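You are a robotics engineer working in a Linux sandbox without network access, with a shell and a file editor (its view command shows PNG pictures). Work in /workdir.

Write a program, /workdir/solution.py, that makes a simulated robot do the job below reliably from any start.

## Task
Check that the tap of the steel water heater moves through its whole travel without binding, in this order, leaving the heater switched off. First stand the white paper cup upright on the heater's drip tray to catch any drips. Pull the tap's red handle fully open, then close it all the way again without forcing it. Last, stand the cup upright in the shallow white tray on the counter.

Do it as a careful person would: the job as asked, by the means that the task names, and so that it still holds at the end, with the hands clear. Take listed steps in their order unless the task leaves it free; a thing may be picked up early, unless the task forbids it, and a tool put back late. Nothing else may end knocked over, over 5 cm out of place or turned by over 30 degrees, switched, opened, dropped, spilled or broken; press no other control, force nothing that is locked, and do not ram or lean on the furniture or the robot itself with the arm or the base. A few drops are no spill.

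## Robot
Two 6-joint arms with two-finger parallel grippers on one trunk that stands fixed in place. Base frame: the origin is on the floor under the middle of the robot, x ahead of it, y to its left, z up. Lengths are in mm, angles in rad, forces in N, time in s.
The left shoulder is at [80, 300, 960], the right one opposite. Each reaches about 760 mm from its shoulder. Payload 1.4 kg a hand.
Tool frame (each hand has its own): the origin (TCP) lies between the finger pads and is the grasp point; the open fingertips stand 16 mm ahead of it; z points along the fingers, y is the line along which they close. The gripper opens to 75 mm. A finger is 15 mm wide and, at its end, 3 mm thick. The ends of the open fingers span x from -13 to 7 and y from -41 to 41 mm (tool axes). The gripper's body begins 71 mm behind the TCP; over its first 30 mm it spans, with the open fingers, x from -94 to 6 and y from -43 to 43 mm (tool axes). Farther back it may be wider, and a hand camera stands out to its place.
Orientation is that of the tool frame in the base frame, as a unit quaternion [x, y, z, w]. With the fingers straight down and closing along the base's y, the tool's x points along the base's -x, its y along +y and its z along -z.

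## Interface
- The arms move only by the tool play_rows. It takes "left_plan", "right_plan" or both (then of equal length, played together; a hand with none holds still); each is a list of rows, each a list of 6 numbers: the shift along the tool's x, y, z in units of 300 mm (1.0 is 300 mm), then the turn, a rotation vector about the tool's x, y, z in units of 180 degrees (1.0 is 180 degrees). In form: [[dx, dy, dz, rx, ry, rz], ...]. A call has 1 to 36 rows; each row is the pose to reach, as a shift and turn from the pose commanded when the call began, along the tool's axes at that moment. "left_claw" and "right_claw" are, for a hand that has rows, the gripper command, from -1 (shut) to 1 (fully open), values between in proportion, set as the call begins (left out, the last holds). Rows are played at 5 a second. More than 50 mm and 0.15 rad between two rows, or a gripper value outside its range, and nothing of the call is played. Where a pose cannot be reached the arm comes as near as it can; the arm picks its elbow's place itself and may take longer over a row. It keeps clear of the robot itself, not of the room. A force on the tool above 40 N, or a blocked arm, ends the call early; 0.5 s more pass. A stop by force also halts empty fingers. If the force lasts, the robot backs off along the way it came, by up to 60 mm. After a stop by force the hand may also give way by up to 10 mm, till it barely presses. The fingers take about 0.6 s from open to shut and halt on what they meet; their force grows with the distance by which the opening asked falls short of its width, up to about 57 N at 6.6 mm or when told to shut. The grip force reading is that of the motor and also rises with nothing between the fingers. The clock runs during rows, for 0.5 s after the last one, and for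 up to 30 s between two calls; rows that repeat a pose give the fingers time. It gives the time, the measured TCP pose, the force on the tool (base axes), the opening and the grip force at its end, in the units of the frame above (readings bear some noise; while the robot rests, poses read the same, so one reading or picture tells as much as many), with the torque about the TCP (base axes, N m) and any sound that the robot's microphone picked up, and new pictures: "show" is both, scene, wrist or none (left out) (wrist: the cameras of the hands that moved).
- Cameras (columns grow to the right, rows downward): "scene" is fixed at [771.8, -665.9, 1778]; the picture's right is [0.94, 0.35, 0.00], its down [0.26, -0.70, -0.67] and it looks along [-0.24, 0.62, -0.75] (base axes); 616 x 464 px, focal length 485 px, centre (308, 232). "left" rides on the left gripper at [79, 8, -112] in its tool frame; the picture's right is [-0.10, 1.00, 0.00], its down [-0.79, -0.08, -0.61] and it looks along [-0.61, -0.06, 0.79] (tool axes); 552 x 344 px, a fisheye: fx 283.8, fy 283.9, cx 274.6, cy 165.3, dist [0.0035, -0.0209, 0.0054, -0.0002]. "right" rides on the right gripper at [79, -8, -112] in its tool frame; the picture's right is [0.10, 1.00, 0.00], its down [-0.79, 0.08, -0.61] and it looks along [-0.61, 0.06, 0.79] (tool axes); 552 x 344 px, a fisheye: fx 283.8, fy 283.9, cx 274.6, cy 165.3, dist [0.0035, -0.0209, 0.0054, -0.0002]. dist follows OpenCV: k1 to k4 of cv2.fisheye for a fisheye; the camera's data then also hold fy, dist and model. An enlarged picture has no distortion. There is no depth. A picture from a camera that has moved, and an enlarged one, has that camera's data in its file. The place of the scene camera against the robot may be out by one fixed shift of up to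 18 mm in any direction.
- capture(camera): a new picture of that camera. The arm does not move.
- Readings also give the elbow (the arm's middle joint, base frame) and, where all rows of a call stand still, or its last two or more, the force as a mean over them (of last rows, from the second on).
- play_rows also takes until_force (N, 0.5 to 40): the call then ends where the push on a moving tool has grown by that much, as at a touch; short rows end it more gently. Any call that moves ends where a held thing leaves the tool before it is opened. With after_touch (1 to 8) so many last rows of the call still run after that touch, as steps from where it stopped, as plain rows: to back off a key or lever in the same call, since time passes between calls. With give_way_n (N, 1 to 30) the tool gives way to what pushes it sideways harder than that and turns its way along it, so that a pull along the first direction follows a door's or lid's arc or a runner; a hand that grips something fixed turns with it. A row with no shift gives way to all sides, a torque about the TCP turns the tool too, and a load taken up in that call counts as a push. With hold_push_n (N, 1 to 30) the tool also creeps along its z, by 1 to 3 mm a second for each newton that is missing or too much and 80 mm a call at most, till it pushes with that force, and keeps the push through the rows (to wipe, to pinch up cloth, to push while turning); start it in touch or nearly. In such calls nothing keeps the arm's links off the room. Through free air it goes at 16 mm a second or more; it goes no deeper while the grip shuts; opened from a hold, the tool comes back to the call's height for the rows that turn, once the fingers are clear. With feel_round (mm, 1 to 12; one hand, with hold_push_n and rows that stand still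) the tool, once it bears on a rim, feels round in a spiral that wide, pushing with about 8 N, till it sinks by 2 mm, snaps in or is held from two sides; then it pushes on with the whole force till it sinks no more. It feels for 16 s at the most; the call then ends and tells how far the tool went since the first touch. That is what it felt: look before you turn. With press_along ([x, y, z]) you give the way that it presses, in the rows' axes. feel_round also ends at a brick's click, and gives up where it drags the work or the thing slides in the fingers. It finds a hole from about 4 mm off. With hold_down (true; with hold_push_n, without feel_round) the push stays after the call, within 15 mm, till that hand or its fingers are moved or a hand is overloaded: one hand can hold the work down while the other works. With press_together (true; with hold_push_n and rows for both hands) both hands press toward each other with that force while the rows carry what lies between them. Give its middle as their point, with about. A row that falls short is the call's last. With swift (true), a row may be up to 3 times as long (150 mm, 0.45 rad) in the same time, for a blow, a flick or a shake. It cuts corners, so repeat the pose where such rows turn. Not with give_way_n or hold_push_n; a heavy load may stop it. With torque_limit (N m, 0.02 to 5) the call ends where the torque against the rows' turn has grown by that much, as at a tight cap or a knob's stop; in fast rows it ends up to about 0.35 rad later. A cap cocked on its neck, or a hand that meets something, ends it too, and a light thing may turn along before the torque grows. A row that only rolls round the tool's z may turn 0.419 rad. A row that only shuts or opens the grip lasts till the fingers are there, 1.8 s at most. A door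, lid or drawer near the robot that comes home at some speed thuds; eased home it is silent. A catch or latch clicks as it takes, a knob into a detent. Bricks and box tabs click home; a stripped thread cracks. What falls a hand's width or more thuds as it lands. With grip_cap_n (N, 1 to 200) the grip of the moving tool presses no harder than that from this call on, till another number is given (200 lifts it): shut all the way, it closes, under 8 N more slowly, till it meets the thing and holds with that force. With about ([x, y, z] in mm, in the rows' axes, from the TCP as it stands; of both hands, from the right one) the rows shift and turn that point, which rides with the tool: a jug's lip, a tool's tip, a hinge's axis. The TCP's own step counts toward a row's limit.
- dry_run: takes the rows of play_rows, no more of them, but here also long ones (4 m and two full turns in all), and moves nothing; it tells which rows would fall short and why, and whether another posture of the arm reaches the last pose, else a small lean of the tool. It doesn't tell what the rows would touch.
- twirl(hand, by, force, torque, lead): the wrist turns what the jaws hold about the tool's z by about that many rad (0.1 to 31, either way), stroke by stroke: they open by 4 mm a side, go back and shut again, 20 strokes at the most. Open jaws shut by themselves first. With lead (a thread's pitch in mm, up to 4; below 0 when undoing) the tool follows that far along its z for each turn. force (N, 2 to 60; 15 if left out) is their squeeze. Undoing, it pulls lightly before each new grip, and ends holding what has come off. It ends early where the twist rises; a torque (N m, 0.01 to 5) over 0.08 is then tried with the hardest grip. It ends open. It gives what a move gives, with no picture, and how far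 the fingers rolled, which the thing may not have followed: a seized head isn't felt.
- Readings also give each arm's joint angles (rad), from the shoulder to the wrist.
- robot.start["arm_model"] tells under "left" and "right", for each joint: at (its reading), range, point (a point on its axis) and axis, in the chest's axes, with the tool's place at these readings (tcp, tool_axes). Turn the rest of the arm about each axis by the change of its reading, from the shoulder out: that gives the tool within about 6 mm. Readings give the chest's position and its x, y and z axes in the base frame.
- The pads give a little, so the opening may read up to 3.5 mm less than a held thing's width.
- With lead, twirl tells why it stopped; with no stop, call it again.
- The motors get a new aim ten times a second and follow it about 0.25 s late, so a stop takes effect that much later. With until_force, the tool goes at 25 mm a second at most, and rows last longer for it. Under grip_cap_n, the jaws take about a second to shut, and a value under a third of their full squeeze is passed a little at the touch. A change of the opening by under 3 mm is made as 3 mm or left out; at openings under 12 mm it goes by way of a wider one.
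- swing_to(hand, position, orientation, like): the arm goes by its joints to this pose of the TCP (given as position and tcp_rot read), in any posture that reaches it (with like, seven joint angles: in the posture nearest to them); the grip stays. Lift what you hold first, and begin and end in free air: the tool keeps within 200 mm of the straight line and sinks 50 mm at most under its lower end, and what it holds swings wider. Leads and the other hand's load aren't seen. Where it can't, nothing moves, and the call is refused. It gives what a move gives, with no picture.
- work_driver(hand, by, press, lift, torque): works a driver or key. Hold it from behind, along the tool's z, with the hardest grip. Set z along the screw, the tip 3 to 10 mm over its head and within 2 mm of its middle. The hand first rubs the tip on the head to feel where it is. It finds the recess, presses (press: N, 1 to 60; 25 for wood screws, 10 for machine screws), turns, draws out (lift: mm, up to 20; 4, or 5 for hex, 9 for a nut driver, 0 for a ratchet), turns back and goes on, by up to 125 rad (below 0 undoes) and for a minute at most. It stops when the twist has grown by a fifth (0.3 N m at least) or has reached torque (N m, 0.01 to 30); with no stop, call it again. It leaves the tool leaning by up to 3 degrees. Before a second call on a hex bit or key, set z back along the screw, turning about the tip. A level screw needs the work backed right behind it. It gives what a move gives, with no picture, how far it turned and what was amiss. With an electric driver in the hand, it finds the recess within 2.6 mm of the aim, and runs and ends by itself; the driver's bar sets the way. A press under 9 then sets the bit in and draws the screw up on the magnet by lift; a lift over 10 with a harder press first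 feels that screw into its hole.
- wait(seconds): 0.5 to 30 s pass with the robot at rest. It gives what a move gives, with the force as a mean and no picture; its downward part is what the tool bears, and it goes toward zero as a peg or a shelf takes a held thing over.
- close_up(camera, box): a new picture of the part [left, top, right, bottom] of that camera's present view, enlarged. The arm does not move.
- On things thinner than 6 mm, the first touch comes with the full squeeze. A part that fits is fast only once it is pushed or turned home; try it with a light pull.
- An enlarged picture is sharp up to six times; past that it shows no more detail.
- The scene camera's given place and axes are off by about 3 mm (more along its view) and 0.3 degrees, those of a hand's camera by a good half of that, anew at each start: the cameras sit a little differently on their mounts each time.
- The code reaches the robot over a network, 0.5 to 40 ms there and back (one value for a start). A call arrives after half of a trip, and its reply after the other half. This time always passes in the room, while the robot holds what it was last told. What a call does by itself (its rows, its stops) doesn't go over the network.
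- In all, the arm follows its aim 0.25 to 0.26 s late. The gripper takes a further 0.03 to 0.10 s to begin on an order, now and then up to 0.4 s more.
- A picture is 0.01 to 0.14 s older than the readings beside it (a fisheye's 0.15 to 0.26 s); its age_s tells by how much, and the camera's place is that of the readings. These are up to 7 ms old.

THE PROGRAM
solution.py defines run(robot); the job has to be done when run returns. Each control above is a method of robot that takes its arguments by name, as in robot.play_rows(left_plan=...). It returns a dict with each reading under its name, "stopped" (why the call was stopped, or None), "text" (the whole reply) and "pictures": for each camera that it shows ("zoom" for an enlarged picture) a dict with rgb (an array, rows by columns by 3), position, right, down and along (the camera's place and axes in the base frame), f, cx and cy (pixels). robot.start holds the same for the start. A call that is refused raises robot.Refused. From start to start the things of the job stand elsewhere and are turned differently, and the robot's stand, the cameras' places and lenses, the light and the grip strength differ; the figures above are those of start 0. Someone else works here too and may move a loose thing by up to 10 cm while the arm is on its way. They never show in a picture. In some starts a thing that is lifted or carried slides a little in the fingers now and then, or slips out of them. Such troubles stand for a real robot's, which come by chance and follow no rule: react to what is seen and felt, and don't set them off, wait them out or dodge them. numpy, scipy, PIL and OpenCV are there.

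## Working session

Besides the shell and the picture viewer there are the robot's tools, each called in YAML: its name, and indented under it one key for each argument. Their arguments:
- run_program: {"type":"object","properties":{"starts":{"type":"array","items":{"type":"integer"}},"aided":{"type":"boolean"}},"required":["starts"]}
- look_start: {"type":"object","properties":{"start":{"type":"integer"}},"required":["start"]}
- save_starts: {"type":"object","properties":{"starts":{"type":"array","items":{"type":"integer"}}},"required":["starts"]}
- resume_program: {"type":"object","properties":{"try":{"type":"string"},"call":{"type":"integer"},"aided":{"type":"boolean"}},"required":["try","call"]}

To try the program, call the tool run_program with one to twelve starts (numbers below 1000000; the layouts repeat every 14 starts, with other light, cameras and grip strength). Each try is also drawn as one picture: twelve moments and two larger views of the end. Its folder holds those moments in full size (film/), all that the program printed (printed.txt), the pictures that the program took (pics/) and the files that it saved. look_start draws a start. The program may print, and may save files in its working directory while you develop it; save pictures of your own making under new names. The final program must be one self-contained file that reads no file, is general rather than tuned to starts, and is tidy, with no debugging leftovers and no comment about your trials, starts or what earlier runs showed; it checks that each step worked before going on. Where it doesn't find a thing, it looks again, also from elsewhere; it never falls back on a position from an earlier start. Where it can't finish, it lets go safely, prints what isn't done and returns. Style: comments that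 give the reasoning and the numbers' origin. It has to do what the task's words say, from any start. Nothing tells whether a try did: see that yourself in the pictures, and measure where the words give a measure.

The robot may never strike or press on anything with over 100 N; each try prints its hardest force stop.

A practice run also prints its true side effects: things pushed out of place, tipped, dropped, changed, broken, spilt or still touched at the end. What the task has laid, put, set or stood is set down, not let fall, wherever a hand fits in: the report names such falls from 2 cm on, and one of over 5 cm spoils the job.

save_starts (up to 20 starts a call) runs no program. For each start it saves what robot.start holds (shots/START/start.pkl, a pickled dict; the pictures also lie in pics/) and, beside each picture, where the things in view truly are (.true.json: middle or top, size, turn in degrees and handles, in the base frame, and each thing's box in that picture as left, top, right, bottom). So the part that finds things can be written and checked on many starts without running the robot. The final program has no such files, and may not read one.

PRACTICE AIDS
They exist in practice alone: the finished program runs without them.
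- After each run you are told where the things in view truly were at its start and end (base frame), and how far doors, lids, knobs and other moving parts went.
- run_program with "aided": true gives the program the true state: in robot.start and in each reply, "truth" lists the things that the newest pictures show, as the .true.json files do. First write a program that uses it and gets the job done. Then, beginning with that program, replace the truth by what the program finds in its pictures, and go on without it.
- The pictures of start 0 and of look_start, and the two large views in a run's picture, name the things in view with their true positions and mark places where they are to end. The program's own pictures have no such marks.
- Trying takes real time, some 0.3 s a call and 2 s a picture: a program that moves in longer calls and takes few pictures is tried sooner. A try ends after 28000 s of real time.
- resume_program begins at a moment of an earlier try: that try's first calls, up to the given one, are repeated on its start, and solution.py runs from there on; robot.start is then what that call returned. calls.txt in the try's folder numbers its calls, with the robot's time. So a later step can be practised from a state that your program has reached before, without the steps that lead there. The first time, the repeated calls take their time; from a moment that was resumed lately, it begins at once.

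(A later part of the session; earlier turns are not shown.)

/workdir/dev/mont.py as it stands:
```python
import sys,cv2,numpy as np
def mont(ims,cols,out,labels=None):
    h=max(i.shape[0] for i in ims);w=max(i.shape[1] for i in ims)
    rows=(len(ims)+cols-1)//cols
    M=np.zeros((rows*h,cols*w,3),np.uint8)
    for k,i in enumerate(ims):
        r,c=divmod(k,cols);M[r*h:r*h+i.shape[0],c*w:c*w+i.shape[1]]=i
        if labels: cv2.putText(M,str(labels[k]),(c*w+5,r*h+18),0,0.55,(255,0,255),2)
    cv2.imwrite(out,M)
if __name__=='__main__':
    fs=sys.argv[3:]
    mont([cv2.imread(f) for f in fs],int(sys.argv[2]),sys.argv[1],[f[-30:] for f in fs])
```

View /workdir/pics/m1.png

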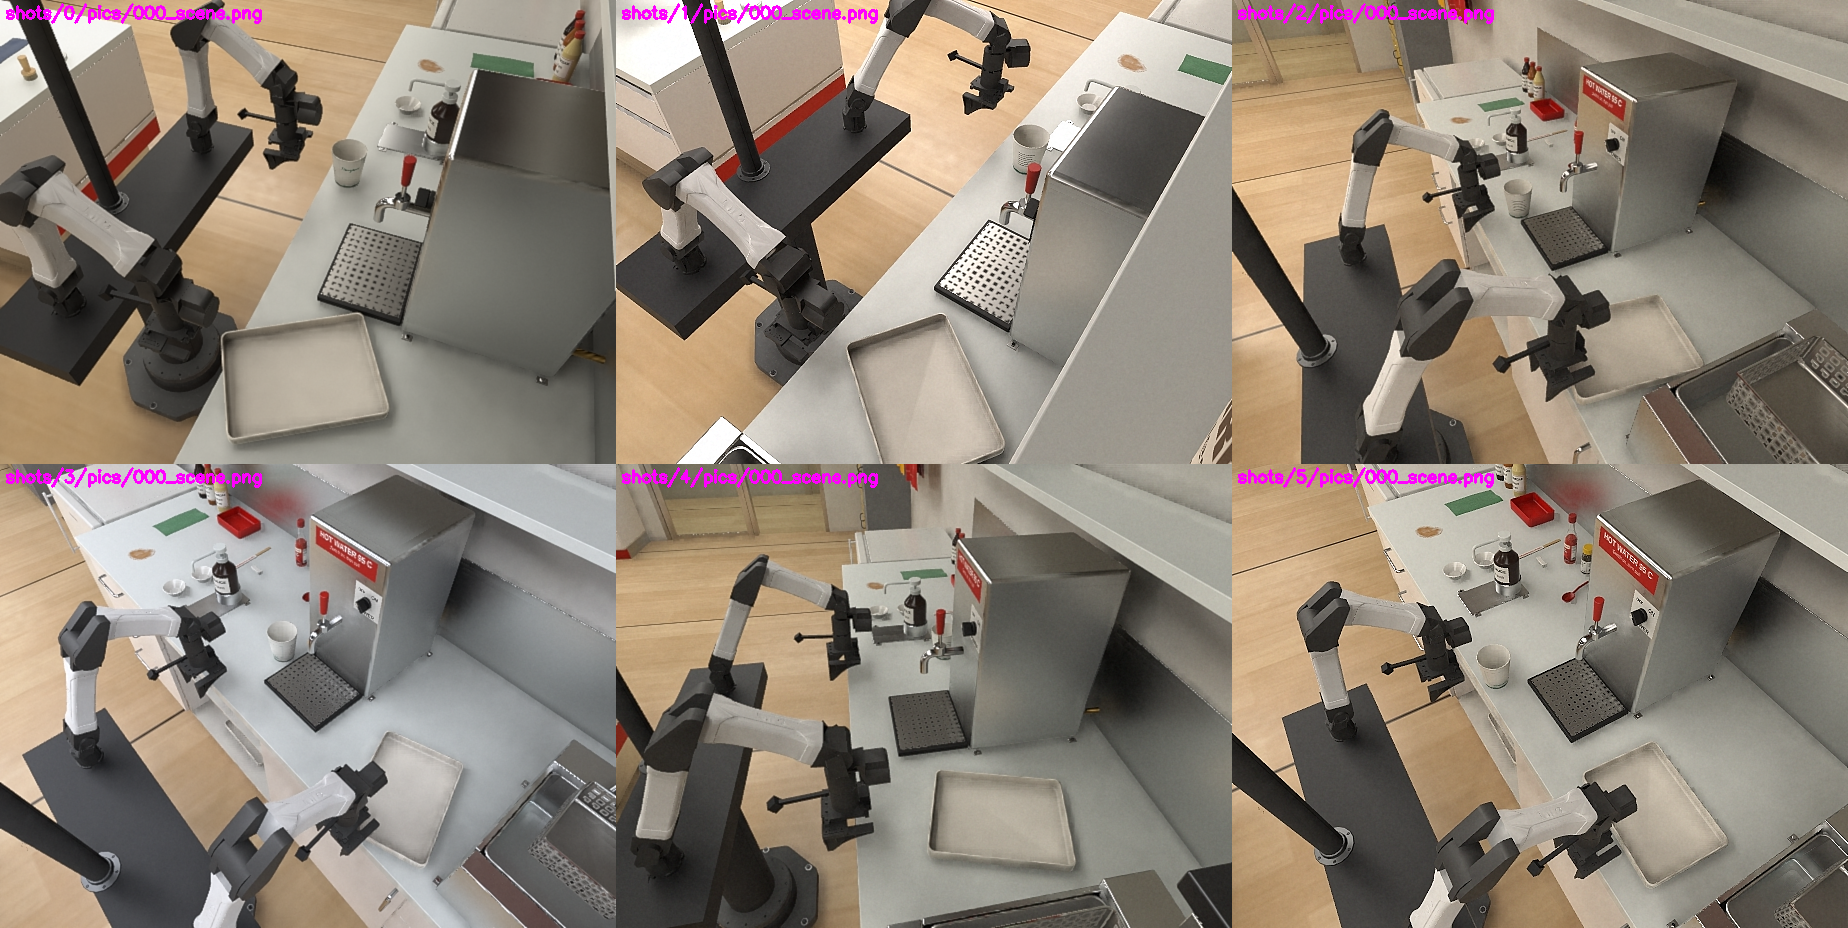

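View /workdir/pics/m2.png

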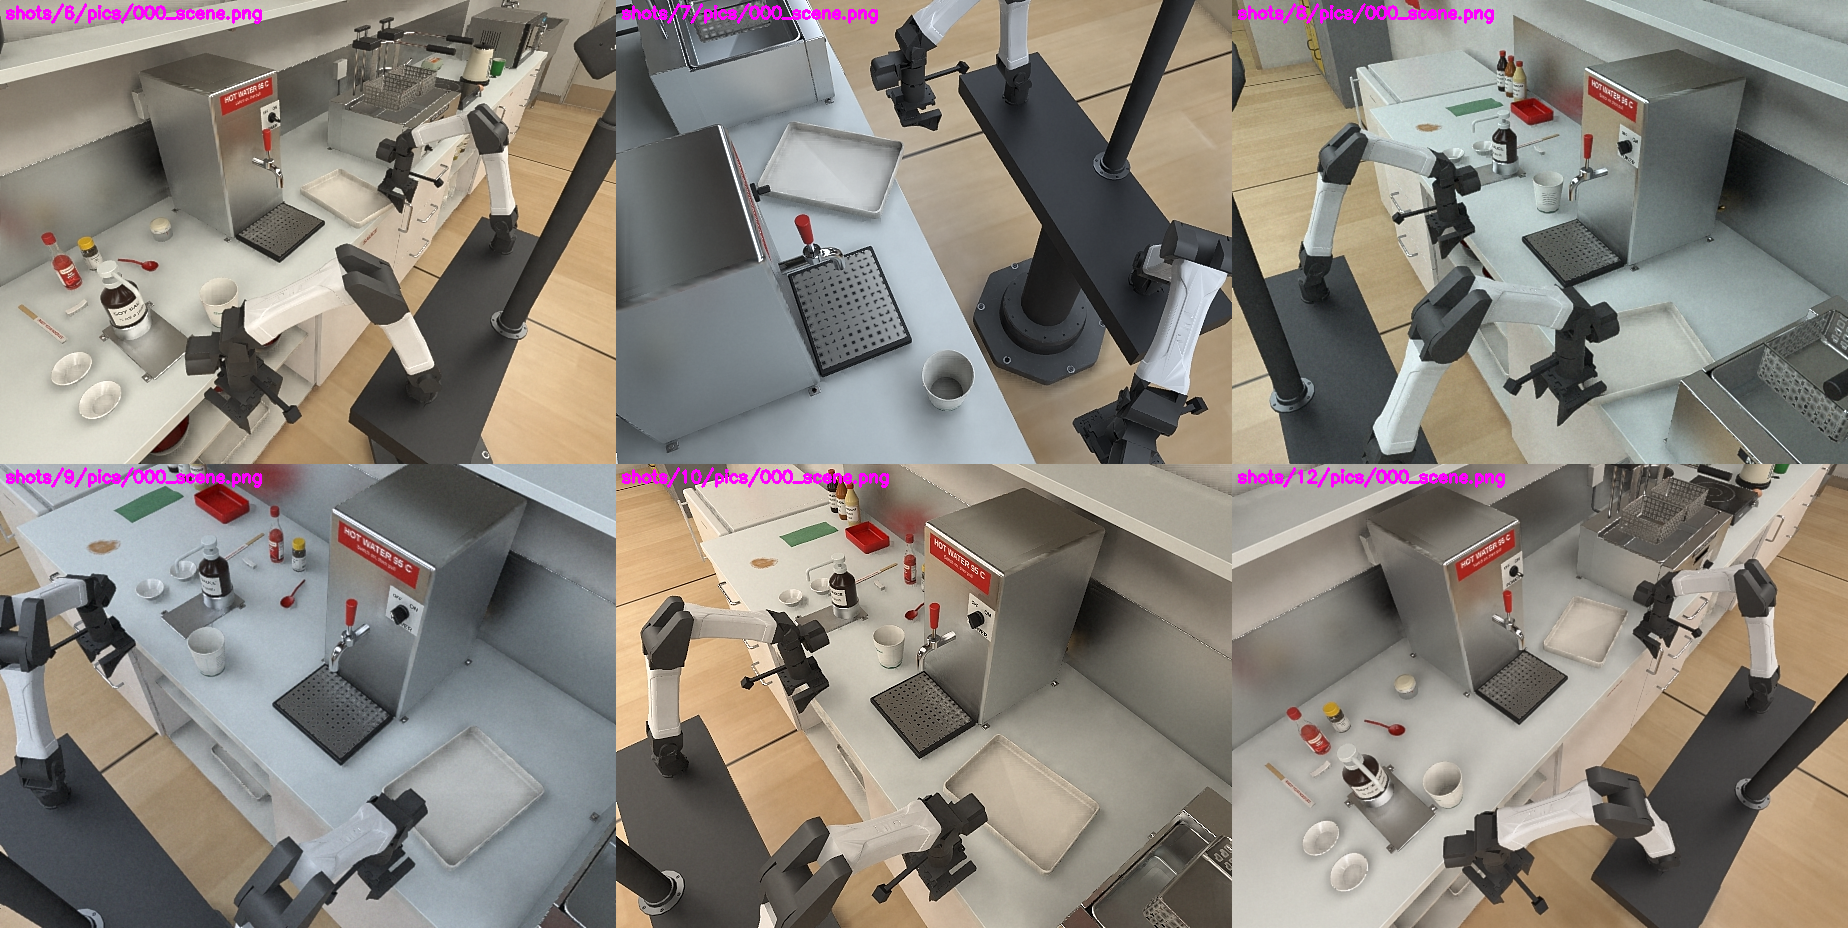

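View /workdir/pics/m3.png

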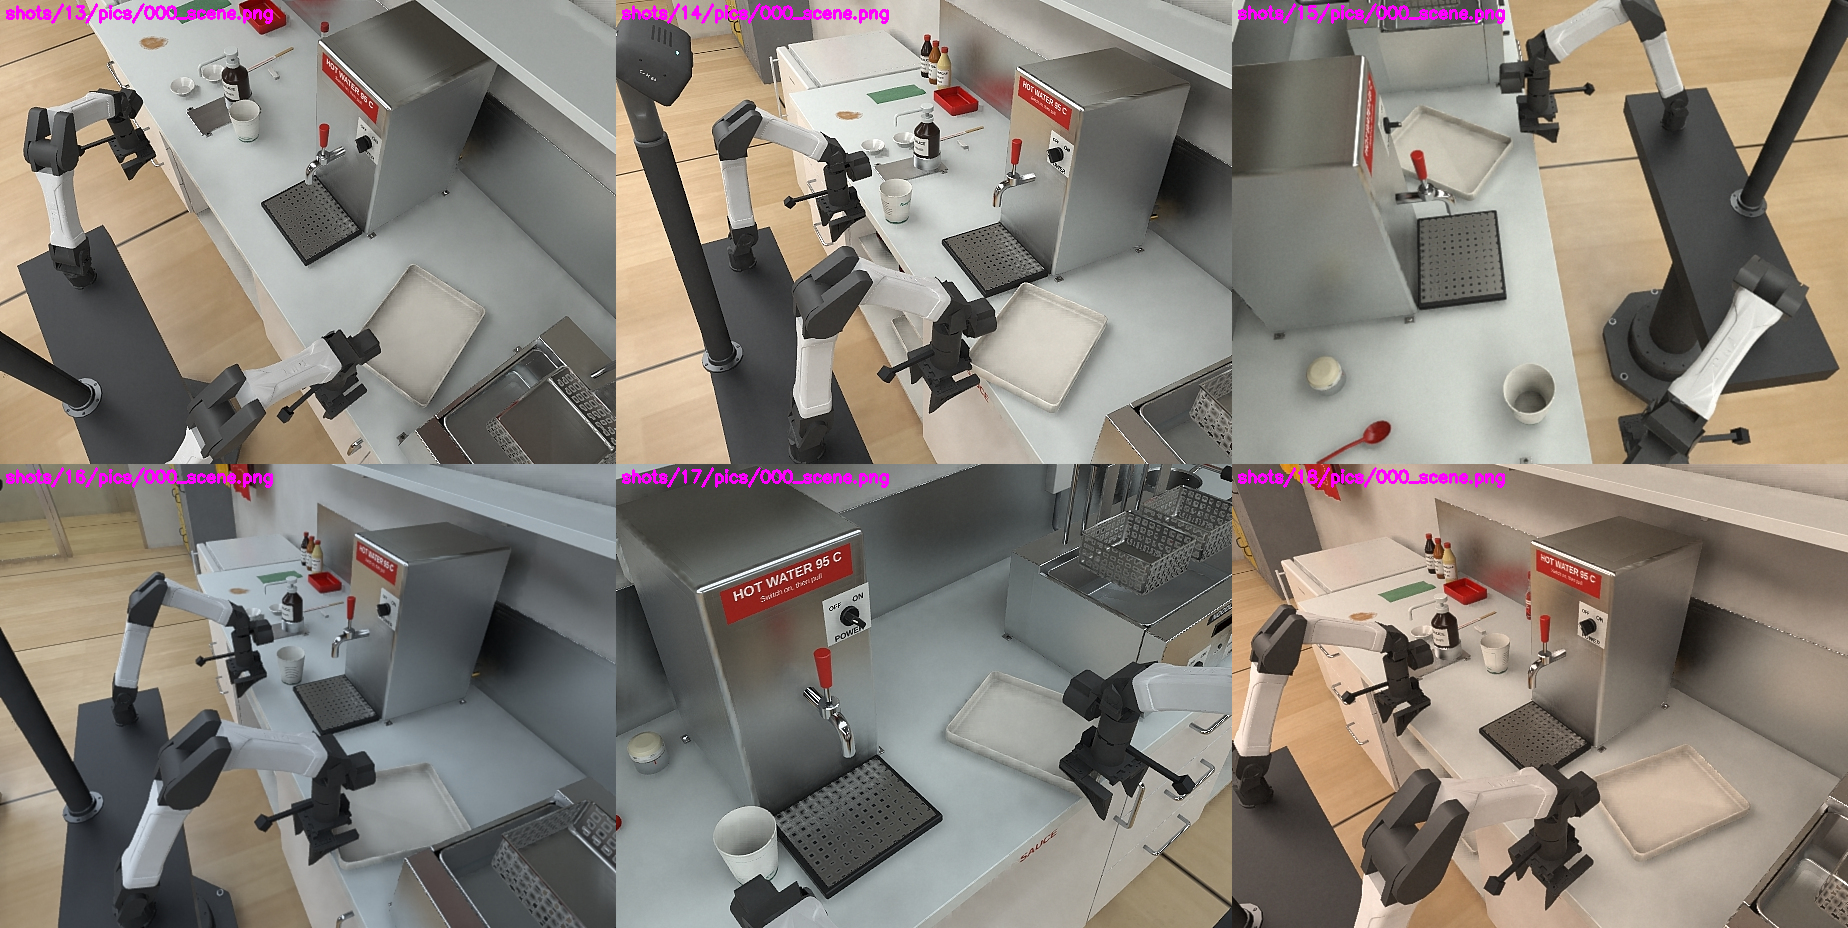

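```bash
cd /workdir; cat > solution.py <<'E'
import numpy as np, pickle
from scipy.spatial.transform import Rotation as Rot
def proj(c,P):
    d=np.asarray(P,float)-c['position']
    return np.array([c['cx']+c['f']*(d@c['right'])/(d@c['along']),c['cy']+c['f']*(d@c['down'])/(d@c['along'])])
def ori(yaw,pitch):
    y,p=np.radians([yaw,pitch])
    z=np.array([np.cos(y)*np.cos(p),np.sin(y)*np.cos(p),-np.sin(p)]); yy=np.array([-np.sin(y),np.cos(y),0])
    return np.column_stack([np.cross(yy,z),yy,z])
def run(robot):
    s=robot.start
    print(s['truth'])
    T=s['truth']
    if isinstance(T,dict): T=T.get('things',T)
    cup=[t for t in T if t['name']=='paper cup'][0]['centre']
    tap=[t for t in T if t['name']=='hot water tap'][0]['pivot']
    dt=[t for t in T if t['name']=='hot water drip tray'][0]['top']
    tr=[t for t in T if t['name']=='tasting tray'][0]['top']
    c=s['pictures']['scene']
    for P,w in((cup,52),(np.array(tap)+[0,0,20],70),(dt,80),(tr,120)):
        u,v=proj(c,P)
        r=robot.close_up(camera='scene',box=[max(0,int(u-w)),max(0,int(v-w*.75)),min(616,int(u+w)),min(464,int(v+w*.75))])
        print(r['text'],{k:(v if k!='rgb' else v.shape) for k,v in r['pictures']['zoom'].items()})
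    r=robot.play_rows(left_plan=[[0,0,-k*40/300,0,0,0] for k in range(1,5)],right_plan=[[0,0,-k*40/300,0,0,0] for k in range(1,5)])
    print(r['text']); print(r.keys())
    r=robot.swing_to(hand='left',position=[cup[0]-80,cup[1]+40,1050],orientation=list(Rot.from_matrix(ori(0,45)).as_quat()))
    print(r['text'])
    r=robot.swing_to(hand='right',position=[tap[0]-150,tap[1],1190],orientation=list(Rot.from_matrix(ori(0,20)).as_quat()))
    print(r['text'])
    for cam in('left','right','scene'):
        r=robot.capture(camera=cam); print(r['text'])
    for h in('left','right'):
        u,v=proj(c,np.array(r.get(h+'_position') or robot.wait(seconds=.5)[h+'_position'])+[-70,0,40]);w=100
        robot.close_up(camera='scene',box=[max(0,int(u-w)),max(0,int(v-w*.75)),min(616,int(u+w)),min(464,int(v+w*.75))])
    r=robot.close_up(camera='left',box=[150,30,400,230]);print(r['text'],{k:(v if k!='rgb' else v.shape) for k,v in r['pictures']['zoom'].items()})
    r=robot.play_rows(left_plan=[[0]*6]*3,right_plan=[[0]*6]*3,left_claw=-1,right_claw=0,show='both');print(r['text'])
    r=robot.dry_run(left_plan=[[0,0,1,0,0,0],[0,0,2,0,0,0]]);print(r)
E
```

```text
(no output)
```

run_program:
  starts: [4,17]
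  aided: true

```text
start 4: the program crashed; ended at 2 s after 6 calls; force stops 0; side effects: none; picture: runs/002_start4/film.png
truly, at the start (base frame, mm): paper cup middle [794.0, 363.0, 913.0], turned -97.0 degrees; hot water drip tray top [660.0, 20.0, 884.0], turned -90.0 degrees; hot water tap middle [700.0, 20.0, 1182.0], turned to 0.0 degrees (shut 0.0, open 60.0); tasting tray top [768.0, -323.0, 864.0], turned -16.0 degrees; tasting tray middle [768.0, -323.0, 875.0], turned -16.0 degrees; soy sauce pump plunger middle [696.0, 540.0, 1064.0], slid to -0.0 (shut 0.0, open 13.0); sauce cupboard door middle [479.0, -251.0, 471.0], turned to 0.0 degrees (shut 0.0, open 105.0); sauce dish middle [590.0, 700.0, 874.0], turned 180.0 degrees; tasting bowl middle [628.0, 397.0, 515.0], turned -87.0 degrees
truly, at the end (base frame, mm): paper cup middle [794.0, 363.0, 913.0], turned -97.0 degrees; hot water drip tray top [660.0, 20.0, 884.0], turned -90.0 degrees; hot water tap middle [700.0, 20.0, 1182.0], turned to 0.0 degrees (shut 0.0, open 60.0); tasting tray top [768.0, -323.0, 864.0], turned -16.0 degrees; soy sauce pump plunger middle [696.0, 540.0, 1064.0], slid to -0.0 (shut 0.0, open 13.0); tasting tray middle [768.0, -323.0, 875.0], turned -16.0 degrees
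truly, parts that move: hot water tap turns from 0 (shut) to 60 (open) degrees: 0 at the start, 0 to 0 on the way, 0 at the end; soy sauce pump plunger slides from 0 (shut) to 13 (open) mm: -0 at the start, -0 to -0 on the way, -0 at the end; sauce cupboard door turns from 0 (shut) to 105 (open) degrees: 0 at the start, 0 to 0 on the way, 0 at the end
: array([ 0.1383,  0.7656, -0.6283]), 'f': 1028.4, 'cx': 118.1, 'cy': -76.0, 'age_s': 0.041, 'rgb': (464, 616, 3)}
clock: 1.5
left_position: [409.7, 302.4, 1012.1]
left_tcp_rot: [0.0, 0.999, 0.003, 0.036]
left_ft_force: [-0.6, 1.2, -1.3]
left_moment: [0.01, -0.38, -0.05]
left_grip_width: 75.1
left_grasp_force: 0.0
left_joint angles: [-0.003, 0.431, 0.0, 1.161, 1.48, 1.578, -0.005]
left_elbow: [190.1, 301.1, 1200.1]
left hand out of reach, approached as far as the arm can: row 4 (row 4: joint 4 at its end (1 is at the shoulder); short by 38.0 mm and 0.0 rad)
right_position: [395.5, -299.8, 1011.4]
right_tcp_rot: [-0.005, 1.0, -0.003, 0.007]
right_ft_force: [-8.3, -0.2, -5.3]
right_moment: [-0.02, -0.04, -0.08]
right_grip_width: 75.1
right_grasp_force: 0.1
right_joint angles: [0.003, 0.428, 0.0, 1.175, 1.525, 1.576, -0.005]
right_elbow: [189.0, -299.1, 1200.0]
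right hand out of reach, approached as far as the arm can: row 4 (row 4: joint 4 at its end (1 is at the shoulder); short by 31.0 mm and 0.0 rad)
left joints allow a turn about the tool's z of: [2.094, -2.094]
right joints allow a turn about the tool's z of: [2.094, -2.094]
chest position: [-0.1, 0.1, 960.1]
chest axes: [[1.0, 0.0, 0.0], [0.0, 1.0, 0.0], [0.0, 0.0, 1.0]]
dict_keys(['stopped', 'text', 'clock', 'left_position', 'left_tcp_rot', 'left_ft_force', 'left_moment', 'left_grip_width', 'left_grasp_force', 'left_joint angles', 'left_elbow', 'left hand out of reach, approached as far as the arm can', 'right_position', 'right_tcp_rot', 'right_ft_force', 'right_moment', 'right_grip_width', 'right_grasp_force', 'right_joint angles', 'right_elbow', 'right hand out of reach, approached as far as the arm can', "left joints allow a turn about the tool's z of", "right joints allow a turn about the tool's z of", 'chest position', 'chest axes', 'truth', 'pictures'])
Traceback (most recent call last):
  File "solution.py", line 26, in run
    r=robot.swing_to(hand='left',position=[cup[0]-80,cup[1]+40,1050],orientation=list(Rot.from_matrix(ori(0,45)).as_quat()))
Refused: it found no way there; nothing moved

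start 17: the program crashed; ended at 2 s after 7 calls; force stops 0; side effects: none; picture: runs/002_start17/film.png
truly, at the start (base frame, mm): paper cup middle [694.0, 245.0, 913.0], turned -99.0 degrees; hot water drip tray top [660.0, 70.0, 884.0], turned -90.0 degrees; hot water tap middle [700.0, 70.0, 1182.0], turned to 0.0 degrees (shut 0.0, open 60.0); tasting tray top [615.0, -333.0, 864.0], turned 20.0 degrees; tasting tray middle [615.0, -333.0, 875.0], turned 20.0 degrees; noodle boiler power switch middle [487.0, -685.0, 920.0], turned to 0.0 degrees (shut 0.0, open 90.0); sauce cupboard door middle [479.0, -201.0, 471.0], turned to 0.0 degrees (shut 0.0, open 105.0); tasting bowl middle [629.0, 244.0, 515.0], turned -88.0 degrees
truly, at the end (base frame, mm): paper cup middle [694.0, 245.0, 913.0], turned -99.0 degrees; hot water drip tray top [660.0, 70.0, 884.0], turned -90.0 degrees; hot water tap middle [700.0, 70.0, 1182.0], turned to 0.0 degrees (shut 0.0, open 60.0); tasting tray top [615.0, -333.0, 864.0], turned 20.0 degrees; tasting tray middle [615.0, -333.0, 875.0], turned 20.0 degrees; soy sauce pump plunger middle [696.0, 590.0, 1064.0], slid to -0.0 (shut 0.0, open 13.0); instant water heater power switch middle [747.0, -15.0, 1210.0], turned to 0.0 degrees (shut 0.0, open 90.0); noodle boiler power switch middle [487.0, -685.0, 920.0], turned to 0.0 degrees (shut 0.0, open 90.0); soup spoon middle [975.0, 414.0, 866.0], turned -160.0 degrees; dial middle [1030.0, 282.0, 908.0], turned to 0.0 degrees (shut 0.0, open 355.0)
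truly, parts that move: hot water tap turns from 0 (shut) to 60 (open) degrees: 0 at the start, 0 to 0 on the way, 0 at the end; noodle boiler power switch turns from 0 (shut) to 90 (open) degrees: 0 at the start, 0 to 0 on the way, 0 at the end; sauce cupboard door turns from 0 (shut) to 105 (open) degrees: 0 at the start, 0 to 0 on the way, 0 at the end; soy sauce pump plunger slides from 0 (shut) to 13 (open) mm: -0 at the start, -0 to -0 on the way, -0 at the end; instant water heater power switch turns from 0 (shut) to 90 (open) degrees: 0 at the start, 0 to 0 on the way, 0 at the end; dial turns from 0 (shut) to 355 (open) degrees: 0 at the start, 0 to 0 on the way, 0 at the end
0.01, 0.0, 0.01]
right_grip_width: 74.9
right_grasp_force: 0.0
right_joint angles: [0.005, 0.445, 0.0, 1.173, 1.529, 1.578, -0.005]
right_elbow: [193.9, -298.9, 1198.0]
right hand out of reach, approached as far as the arm can: row 4 (row 4: joint 4 at its end (1 is at the shoulder); short by 36.0 mm and 0.0 rad)
left joints allow a turn about the tool's z of: [2.094, -2.094]
right joints allow a turn about the tool's z of: [2.094, -2.094]
chest position: [-0.0, -0.0, 959.9]
chest axes: [[1.0, 0.0, 0.0], [0.0, 1.0, 0.0], [0.0, 0.0, 1.0]]
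dict_keys(['stopped', 'text', 'clock', 'left_position', 'left_tcp_rot', 'left_ft_force', 'left_moment', 'left_grip_width', 'left_grasp_force', 'left_joint angles', 'left_elbow', 'left hand out of reach, approached as far as the arm can', 'right_position', 'right_tcp_rot', 'right_ft_force', 'right_moment', 'right_grip_width', 'right_grasp_force', 'right_joint angles', 'right_elbow', 'right hand out of reach, approached as far as the arm can', "left joints allow a turn about the tool's z of", "right joints allow a turn about the tool's z of", 'chest position', 'chest axes', 'truth', 'pictures'])
clock: 2.4
left_position: [611.4, 287.1, 1051.4]
left_tcp_rot: [0.0, 0.925, 0.0, 0.381]
left_ft_force: [-0.8, 0.2, -0.3]
left_moment: [0.05, 0.08, 0.0]
left_grip_width: 74.9
left_grasp_force: 0.0
left_joint angles: [0.028, 0.621, 0.0, 0.873, 0.866, 1.59, 0.019]
left_elbow: [234.0, 294.9, 1175.0]
right_position: [395.7, -299.8, 1007.0]
right_tcp_rot: [-0.004, 1.0, -0.004, -0.002]
right_ft_force: [-2.5, 0.0, -1.5]
right_moment: [-0.02, -0.01, 0.0]
right_grip_width: 74.9
right_grasp_force: 0.0
right_joint angles: [0.005, 0.443, 0.0, 1.173, 1.531, 1.578, -0.005]
right_elbow: [192.9, -299.1, 1198.0]
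chest position: [-0.0, -0.0, 959.9]
chest axes: [[1.0, 0.0, 0.0], [0.0, 1.0, 0.0], [0.0, 0.0, 1.0]]
Traceback (most recent call last):
  File "solution.py", line 28, in run
    r=robot.swing_to(hand='right',position=[tap[0]-150,tap[1],1190],orientation=list(Rot.from_matrix(ori(0,20)).as_quat()))
Refused: it found no way there; nothing moved
```

```bash
cd /workdir; ls runs/002_start4 runs/002_start4/pics; cat runs/002_start4/calls.txt; head -c 2500 runs/002_start4/printed.txt | tail -c 1200; python3 dev/mont.py pics/m1.png 3 $(ls runs/002_start4/pics/*zoom*.png | head -3) $(ls runs/002_start17/pics/*zoom*.png | head -3)
```

```text
runs/002_start4:
calls.txt
film
film.png
pics
printed.txt
solution.py

runs/002_start4/pics:
000_left.json
000_left.png
000_right.json
000_right.png
000_scene.json
000_scene.png
001_zoom.json
001_zoom.png
002_zoom.json
002_zoom.png
003_zoom.json
003_zoom.png
004_zoom.json
004_zoom.png
1 0.1 s close_up
2 0.1 s close_up
3 0.1 s close_up
4 0.1 s close_up
5 1.5 s play_rows
ize': [152.0, 145.0, 79.0], 'yaw': -87.0, 'tilt': 0, 'foot_top_z': [476.0, 555.0]}]
5.92 times; it has an f, cx and cy of its own {'position': array([ 506.5, -820. , 1648. ]), 'right': array([ 0.9841, -0.1778,  0.    ]), 'down': array([-0.1117, -0.6183, -0.778 ]), 'along': array([ 0.1383,  0.7656, -0.6283]), 'f': 2373.2, 'cx': 189.5, 'cy': 557.8, 'age_s': 0.038, 'rgb': (464, 616, 3)}
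4.40 times; it has an f, cx and cy of its own {'position': array([ 506.5, -820. , 1648. ]), 'right': array([ 0.9841, -0.1778,  0.    ]), 'down': array([-0.1117, -0.6183, -0.778 ]), 'along': array([ 0.1383,  0.7656, -0.6283]), 'f': 1763.0, 'cx': 237.6, 'cy': 498.2, 'age_s': 0.025, 'rgb': (464, 616, 3)}
3.85 times; it has an f, cx and cy of its own {'position': array([ 506.5, -820. , 1648. ]), 'right': array([ 0.9841, -0.1778,  0.    ]), 'down': array([-0.1117, -0.6183, -0.778 ]), 'along': array([ 0.1383,  0.7656, -0.6283]), 'f': 1542.6, 'cx': 308.0, 'cy': 155.0, 'age_s': 0.021, 'rgb': (464, 616, 3)}
2.57 times; it has an f, cx and cy of its own {'position': array([ 506.5, -820. , 1648. ]), 'right': array([ 0.9841, -0.1778,  0.    ]), 'down': array([-0.1117, -0.6183, -0.778 ]), 'along': array([ 0.1383,  
```

View /workdir/pics/m1.png

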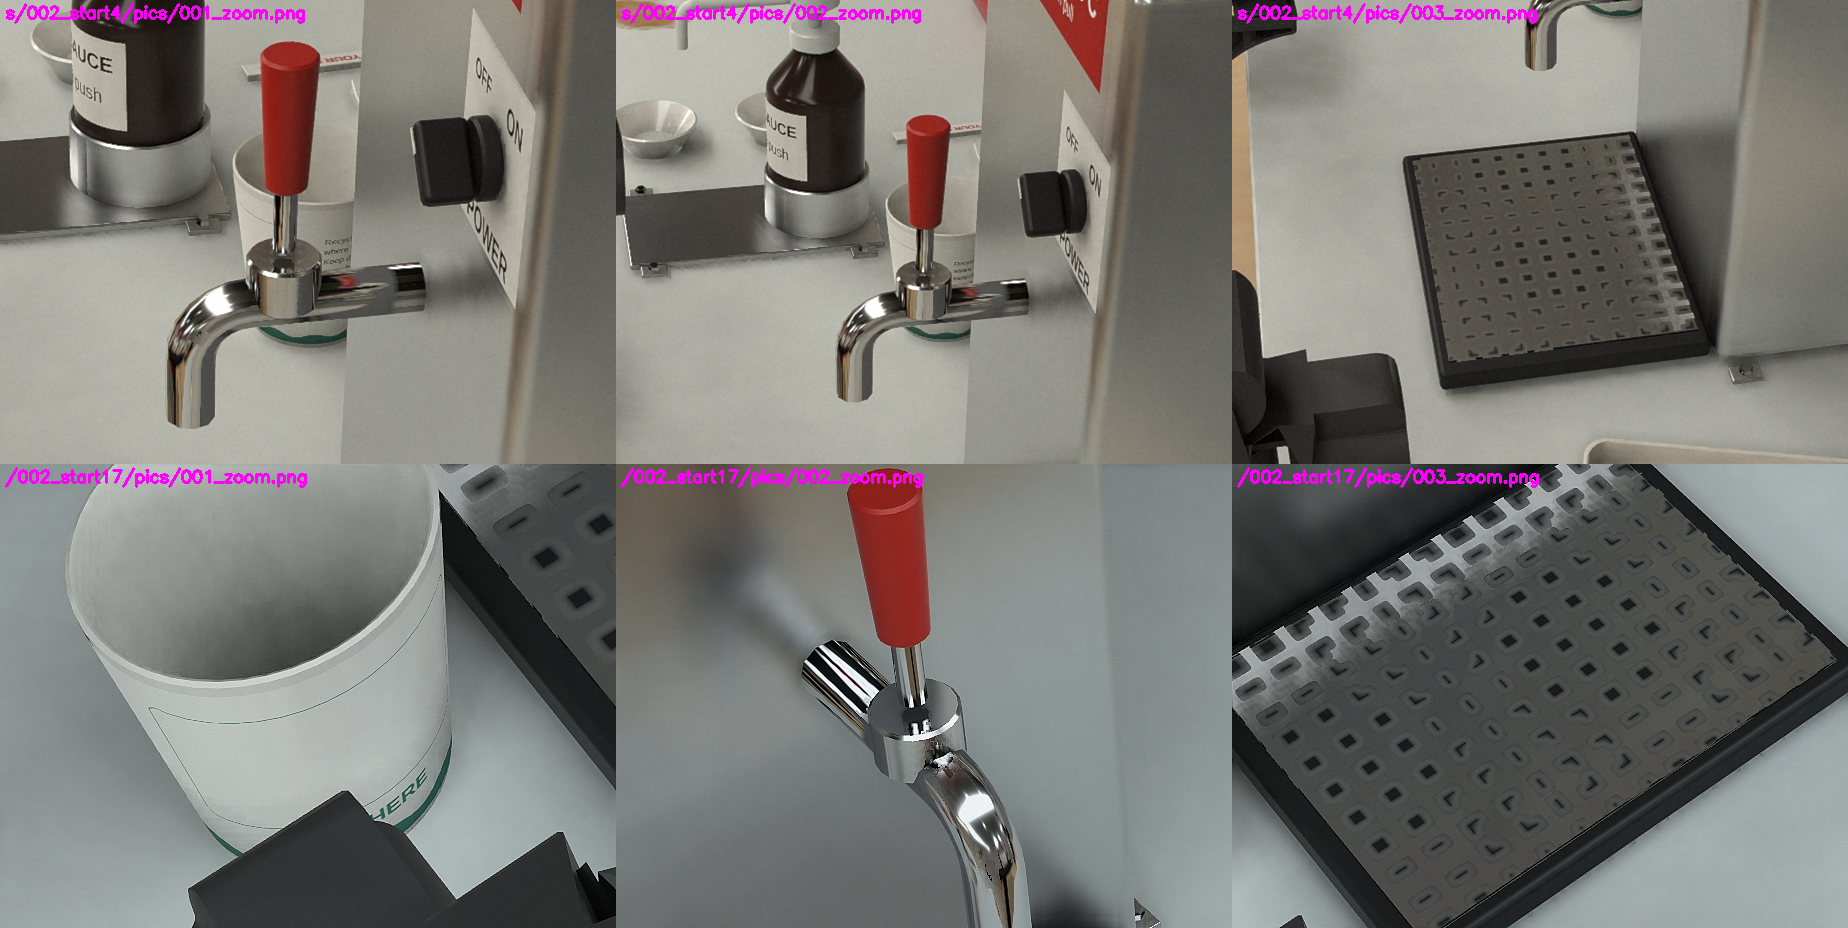

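```bash
cd /workdir; cat > dev/lib0.py <<'E'
import numpy as np, cv2, pickle
from scipy.spatial.transform import Rotation as Rot
UP=np.array([0,0,1.])
def unit(v):
    v=np.asarray(v,float);return v/np.linalg.norm(v,axis=-1,keepdims=True)
class Cam:
    def __init__(s,d):
        s.rgb=np.asarray(d['rgb']) if 'rgb' in d else None
        s.pos=np.array(d['position'],float);A=np.column_stack([d['right'],d['down'],d['along']]);u,_,vt=np.linalg.svd(A);s.R=u@vt
        s.f=np.array([d['f'],d.get('fy',d['f'])]);s.c=np.array([d['cx'],d['cy']]);s.dist=d.get('dist') if d.get('model')=='fisheye' else None
    def project(s,P):
        q=(np.asarray(P,float)-s.pos)@s.R
        if s.dist is None: return s.c+s.f*q[...,:2]/q[...,2:]
        r=np.hypot(q[...,0],q[...,1])+1e-9;t=np.arctan2(r,q[...,2]);k=s.dist
        td=t*(1+k[0]*t**2+k[1]*t**4+k[2]*t**6+k[3]*t**8)
        return s.c+s.f*q[...,:2]*(td/r)[...,None]
def ori(yaw,pitch,roll=0):
    y,p=np.radians([yaw,pitch])
    z=np.array([np.cos(y)*np.cos(p),np.sin(y)*np.cos(p),-np.sin(p)]); yy=np.array([-np.sin(y),np.cos(y),0])
    return np.column_stack([np.cross(yy,z),yy,z])@Rot.from_rotvec([0,0,np.radians(roll)]).as_matrix()
def ik(hand,p,R):
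    base=np.array([60,300 if hand=='left' else -300,960.])
    W=np.asarray(p)-R@[44,0,166.3]-base
    q1=np.arctan2(W[1],W[0]);Rz=Rot.from_rotvec([0,0,q1]).as_matrix();L=Rz.T@R;z=L[:,2]
    a=np.arctan2(z[0],z[2])%(2*np.pi);q5=np.arcsin(z[1])
    r=np.hypot(W[0],W[1])-20-73.9*np.sin(a);h=W[2]-73.9*np.cos(a);d=np.hypot(r,h)
    c=(d*d-264**2-252.2**2)/(2*264*252.2);e=np.arccos(np.clip(c,-1,1))
    q2=np.arctan2(r,h)-np.arctan2(252.2*np.sin(e),264+252.2*np.cos(e));q3=e+.2401
    q6=np.arctan2(L[1,0],L[1,1])
    return np.array([q1,q2,q3,a-q2-q3,q5,q6]),516.2-d
class Arm:
    def __init__(s,robot,hand):
        s.robot=robot;s.h=hand;s.read(robot.start);s.cp,s.cR=s.p.copy(),s.R.copy()
    def read(s,r):
        s.r=r;h=s.h;s.p=np.array(r[h+'_position']);s.R=Rot.from_quat(r[h+'_tcp_rot']).as_matrix();s.F=np.array(r[h+'_ft_force']);s.w=r[h+'_grip_width'];s.g=r[h+'_grasp_force']
    def rows(s,poses):
        return [[*(s.cR.T@(p-s.cp)/300),*(Rot.from_matrix(s.cR.T@R).as_rotvec()/np.pi)] for p,R in poses]
    def play(s,poses,width=None,**kw):
        kw[s.h+'_plan']=[[float(x) for x in r] for r in s.rows(poses)]
        if width is not None: kw[s.h+'_claw']=float(width/37.5-1)
        r=s.robot.play_rows(**kw);s.read(r);s.cp,s.cR=np.array(poses[-1][0],float),poses[-1][1]
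        s.log();return r
    def log(s):
        r=s.r
        print(f"t{r['clock']} {s.h} p{s.p.round(1)} err{(s.p-s.cp).round(1)} rerr{np.degrees(Rot.from_matrix(s.R@s.cR.T).as_rotvec()).round(1)} F{s.F} M{r[s.h+'_moment']} w{s.w} g{s.g} {r['stopped']}",[l for l in r['text'].split('\n') if not l.startswith(('left_','right_','chest','clock','left joints','right joints'))])
    def move(s,p,R=None,step=30,turn=.12,hold=1,**kw):
        p=np.array(p,float);R=s.cR if R is None else R
        rv=Rot.from_matrix(s.cR.T@R).as_rotvec();n=int(max(1,np.ceil(np.linalg.norm(p-s.cp)/step),np.ceil(np.linalg.norm(rv)/turn)))
        poses=[(s.cp+(p-s.cp)*k/n,s.cR@Rot.from_rotvec(rv*k/n).as_matrix()) for k in range(1,n+1)]
        poses+=poses[-1:]*hold
        for i in range(0,len(poses),36): r=s.play(poses[i:i+36],**kw)
        return r
    def grip(s,width,n=5,**kw): return s.play([(s.cp,s.cR)]*n,width=width,**kw)
def zoom(robot,P,half):
    c=Cam(robot.start['pictures']['scene']);u,v=c.project(P);w=max(52,half*c.f[0]/((np.array(P)-c.pos)@c.R[:,2]))
    u=np.clip(u,w,616-w);v=np.clip(v,.75*w,464-.75*w)
    return robot.close_up(camera='scene',box=[int(u-w),int(v-w*.75),int(u+w),int(v+w*.75)])
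def thing(r,name):
    l=[t for t in r.get('truth',[]) if t['name']==name]
    return l[0] if l else None
E
cat > dev/e1.py <<'E'
def run(robot):
    s=robot.start
    cup=np.array(thing(s,'paper cup')['centre']);tap=np.array(thing(s,'hot water tap')['pivot'])
    L,Rr=Arm(robot,'left'),Arm(robot,'right')
    for a,sg in((L,1),(Rr,-1)):
        a.move([330,300*sg,990],ori(0,70))
        a.move([450,300*sg,1150],ori(0,35),show='wrist')
        a.move([450,300*sg,1100],ori(0,55),show='wrist')
        a.move([400,300*sg,1040],ori(0,70),show='wrist')
        a.move([440,150*sg,1100],ori(-22*sg,55),show='wrist')
    L.move([450,300,1100],ori(0,55))
    Rr.move([520,-300,1100],ori(0,0));zoom(robot,Rr.p+[-90,0,20],170)
    Rr.move([520,-300,1100],ori(0,0,45));zoom(robot,Rr.p+[-90,0,20],170)
    Rr.move([520,-300,1100],ori(0,0,-45));zoom(robot,Rr.p+[-90,0,20],170)
    Rr.grip(0,show='wrist');zoom(robot,Rr.p+[-90,0,20],170)
    Rr.move([520,-300,1100],ori(0,0,115));zoom(robot,Rr.p+[-90,0,20],170)
    Rr.grip(40,show='wrist')
    Rr.move([480,-380,1200],ori(-60,-30,0));zoom(robot,Rr.p+[-30,30,0],170)
    r=robot.close_up(camera='left',box=[150,30,400,230]);print(r['text'],{k:(v if k!='rgb' else v.shape) for k,v in r['pictures']['zoom'].items()})
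    r=robot.dry_run(left_plan=[[0,0,1,0,0,0],[0,0,2,0,0,0]]);r.pop('truth',0);print(r)
E
cat dev/lib0.py dev/e1.py > solution.py; cd dev; python3 -c "
from lib0 import *
for p,o in (([330,300,990],ori(0,70)),([450,300,1150],ori(0,35)),([450,300,1100],ori(0,55)),([400,300,1040],ori(0,70)),([440,150,1100],ori(-22,55)),([611.4, 287.1, 1051.4],ori(0,45)),([480,220,1200],ori(-60,-30))): print(ik('left',p,o))
"
```

```text
(array([ 0.        , -0.16283291,  1.93305486,  1.02230485,  0.        ,
        0.        ]), np.float64(174.03857366292237))
(array([ 0.        , -0.12252823,  1.51794568,  0.78624411,  0.        ,
        0.        ]), np.float64(101.76660826593582))
(array([0.        , 0.14063061, 1.25994285, 1.13015395, 0.        ,
       0.        ]), np.float64(65.63267124649491))
(array([0.        , 0.12907707, 1.44585596, 1.21759377, 0.        ,
       0.        ]), np.float64(90.94972049483675))
(array([-0.37459947,  0.21827415,  1.16642374,  1.14605017, -0.00537606,
        0.00767796]), np.float64(54.3545137971588))
(array([-0.02773954,  0.61678153,  0.88379202,  0.85581334,  0.01961356,
       -0.01961733]), np.float64(26.491040868191988))
(array([ 0.18704429,  0.25652874,  2.07090061, -1.80786238, -0.9569521 ,
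       -0.96025169]), np.float64(201.45084468678846))
```

run_program:
  starts: [4]
  aided: true

```text
start 4: the program ran to its end; ended at 41 s after 26 calls; force stops 0; side effects: none; picture: runs/003_start4/film.png
truly, at the start (base frame, mm): paper cup middle [794.0, 363.0, 913.0], turned -97.0 degrees; hot water drip tray top [660.0, 20.0, 884.0], turned -90.0 degrees; hot water tap middle [700.0, 20.0, 1182.0], turned to 0.0 degrees (shut 0.0, open 60.0); tasting tray top [768.0, -323.0, 864.0], turned -16.0 degrees; tasting tray middle [768.0, -323.0, 875.0], turned -16.0 degrees; soy sauce pump plunger middle [696.0, 540.0, 1064.0], slid to -0.0 (shut 0.0, open 13.0); sauce cupboard door middle [479.0, -251.0, 471.0], turned to 0.0 degrees (shut 0.0, open 105.0); sauce dish middle [590.0, 700.0, 874.0], turned 180.0 degrees; tasting bowl middle [628.0, 397.0, 515.0], turned -87.0 degrees
truly, at the end (base frame, mm): paper cup middle [794.0, 363.0, 913.0], turned -97.0 degrees; hot water drip tray top [660.0, 20.0, 884.0], turned -90.0 degrees; hot water tap middle [700.0, 20.0, 1182.0], turned to 0.0 degrees (shut 0.0, open 60.0); tasting tray top [768.0, -323.0, 864.0], turned -16.0 degrees; soy sauce pump plunger middle [696.0, 540.0, 1064.0], slid to -0.0 (shut 0.0, open 13.0); instant water heater power switch middle [747.0, -65.0, 1210.0], turned to 0.0 degrees (shut 0.0, open 90.0); tasting tray middle [768.0, -323.0, 875.0], turned -16.0 degrees; noodle boiler left basket lift middle [734.0, -730.0, 1199.0], slid to 0.0 (shut 0.0, open 165.0)
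truly, parts that move: hot water tap turns from 0 (shut) to 60 (open) degrees: 0 at the start, 0 to 0 on the way, 0 at the end; soy sauce pump plunger slides from 0 (shut) to 13 (open) mm: -0 at the start, -0 to -0 on the way, -0 at the end; sauce cupboard door turns from 0 (shut) to 105 (open) degrees: 0 at the start, 0 to 0 on the way, 0 at the end; instant water heater power switch turns from 0 (shut) to 90 (open) degrees: 0 at the start, 0 to 0 on the way, 0 at the end; noodle boiler power switch turns from 0 (shut) to 90 (open) degrees: 0 at the start, 0 to 0 on the way, 0 at the end; noodle boiler left basket lift slides from 0 (shut) to 165 (open) mm: 0 at the start, 0 to 0 on the way, 0 at the end
85.9] err[ 2.5 -0.1 -4.1] rerr[-0.   0.1  0.1] F[ 2.7 -0.1  1.6] M[0.0, 0.04, -0.04] w75.1 g0.0 None []
t12.3 right p[ 448.1 -298.  1150.5] err[-1.9  2.   0.5] rerr[ 0.1  0.6 -0.1] F[-3.   0.  -3.6] M[0.0, 0.01, 0.02] w75.1 g0.1 None []
t13.6 right p[ 448.7 -298.3 1101.8] err[-1.3  1.7  1.8] rerr[ 0.1 -0.4 -0.1] F[-5.9 -0.2 -5.8] M[-0.05, -0.08, 0.0] w75.1 g0.1 None []
t15.0 right p[ 404.7 -299.6 1044.7] err[4.7 0.4 4.7] rerr[-0. -1. -0.] F[0.6 0.1 1. ] M[0.0, -0.04, -0.01] w75.1 g0.0 None []
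t16.9 right p[ 438.3 -152.5 1100.1] err[-1.7 -2.5  0.1] rerr[ 0.   0.3 -0.4] F[-2.8 -1.6 -2.8] M[-0.02, 0.07, -0.02] w75.1 g0.1 None []
t18.8 left p[ 449.1  298.3 1098.6] err[-0.9 -1.7 -1.4] rerr[ 0.1  0.4 -0.4] F[-0.4 -0.7 -2.8] M[0.02, -0.03, 0.0] w75.1 g0.0 None []
t21.3 right p[ 519.7 -297.9 1104.3] err[-0.3  2.1  4.3] rerr[-0.5 -0.6  0.2] F[-0.3  0.7  1.9] M[-0.03, 0.07, -0.01] w75.1 g0.1 None []
t23.5 right p[ 519.7 -299.4 1104.5] err[-0.3  0.6  4.5] rerr[-0.5 -0.3 -0.2] F[-0.8  0.4  1. ] M[-0.05, 0.0, -0.06] w75.1 g0.1 None []
t27.0 right p[ 520.5 -300.2 1103.5] err[ 0.5 -0.2  3.5] rerr[ 0.5 -0.4  0.2] F[ 1.5 -1.6  3.5] M[0.01, 0.11, 0.0] w75.1 g0.1 None []
t28.9 right p[ 520.4 -300.3 1103.6] err[ 0.4 -0.3  3.6] rerr[ 0.4 -0.3  0. ] F[-0.8 -0.3  0.6] M[0.02, -0.02, 0.07] w0.0 g42.1 None []
t34.5 right p[ 519.9 -301.1 1103.9] err[-0.1 -1.1  3.9] rerr[-0.3 -0.2 -0.3] F[ 0.8 -1.   2. ] M[-0.05, 0.05, 0.01] w0.0 g41.3 None []
t36.4 right p[ 520.1 -301.2 1103.9] err[ 0.1 -1.2  3.9] rerr[-0.2 -0.5 -0.2] F[ 0.  -0.9  1.8] M[-0.04, 0.02, 0.03] w40.0 g0.0 None []
t41.0 right p[ 482.2 -373.6 1191.3] err[ 2.2  6.4 -8.7] rerr[11.7 -3.5  6.6] F[-3.3 -1.5 -0.2] M[0.03, 0.03, -0.04] w40.0 g0.0 None ['right hand out of reach, approached as far as the arm can: row 20 (row 20: joint 4 at its end (1 is at the shoulder); short by 5.0 mm and 0.122 rad)']
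1.88 times; it has an f, cx and cy of its own {'position': array([ 320.2,  306.6, 1146. ]), 'right': array([0.0894, 0.9942, 0.0604]), 'down': array([ 0.3013, -0.0848,  0.9497]), 'along': array([ 0.9494, -0.0667, -0.3072]), 'f': 534.6, 'cx': 274.8, 'cy': 358.7, 'age_s': 0.261, 'rgb': (552, 552, 3)}
{'stopped': None, 'text': 'left hand would fall short: row 2 (row 2: the arm is stretched; short by 164.0 mm and 0.0 rad; no clear posture reaches the last pose from here)', 'left hand would fall short': 'row 2 (row 2: the arm is stretched; short by 164.0 mm and 0.0 rad; no clear posture reaches the last pose from here)', 'pictures': {}}
```

```bash
cd /workdir; R=runs/003_start4; head -8 $R/printed.txt; ls $R/pics/*.png | xargs -n1 basename | tr '\n' ' '; python3 dev/mont.py pics/m1.png 3 $(ls $R/pics/*left.png | tail -n +2) $(ls $R/pics/*right.png | tail -n +2|head -5); python3 dev/mont.py pics/m2.png 3 $(ls $R/pics/*zoom.png|head -6)
```

```text
t1.8 left p[331.  300.  991.7] err[1.  0.  1.7] rerr[0.2 0.2 0.2] F[3.8 1.3 1.9] M[0.02, 0.02, -0.04] w75.1 g0.0 None []
t3.9 left p[ 447.8  300.3 1148.4] err[-2.2  0.3 -1.6] rerr[0.1 0.7 0.1] F[-1.9  1.3 -2.1] M[-0.04, 0.03, -0.01] w75.1 g0.0 None []
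t5.2 left p[ 448.8  299.  1100.3] err[-1.2 -1.   0.3] rerr[-0.1 -0.5 -0.1] F[-3.4  1.1 -4.6] M[0.0, -0.05, -0.04] w75.1 g0.0 None []
t6.5 left p[ 402.8  299.1 1042.9] err[ 2.8 -0.9  2.9] rerr[-0.1 -0.7 -0.1] F[-1.1  0.7 -0.2] M[-0.03, -0.06, 0.01] w75.1 g0.0 None []
t8.4 left p[ 436.8  152.9 1100.6] err[-3.2  2.9  0.6] rerr[0.1 0.4 0.2] F[-3.4  2.1 -2.7] M[0.01, 0.02, 0.04] w75.1 g0.0 None []
t10.2 right p[ 332.5 -300.1  985.9] err[ 2.5 -0.1 -4.1] rerr[-0.   0.1  0.1] F[ 2.7 -0.1  1.6] M[0.0, 0.04, -0.04] w75.1 g0.0 None []
t12.3 right p[ 448.1 -298.  1150.5] err[-1.9  2.   0.5] rerr[ 0.1  0.6 -0.1] F[-3.   0.  -3.6] M[0.0, 0.01, 0.02] w75.1 g0.1 None []
t13.6 right p[ 448.7 -298.3 1101.8] err[-1.3  1.7  1.8] rerr[ 0.1 -0.4 -0.1] F[-5.9 -0.2 -5.8] M[-0.05, -0.08, 0.0] w75.1 g0.1 None []
000_left.png 000_right.png 000_scene.png 002_left.png 003_left.png 005_left.png 006_left.png 008_right.png 010_right.png 011_right.png 012_right.png 016_zoom.png 018_zoom.png 021_zoom.png 022_right.png 023_zoom.png 026_zoom.png 027_right.png 030_zoom.png 031_zoom.png 
```

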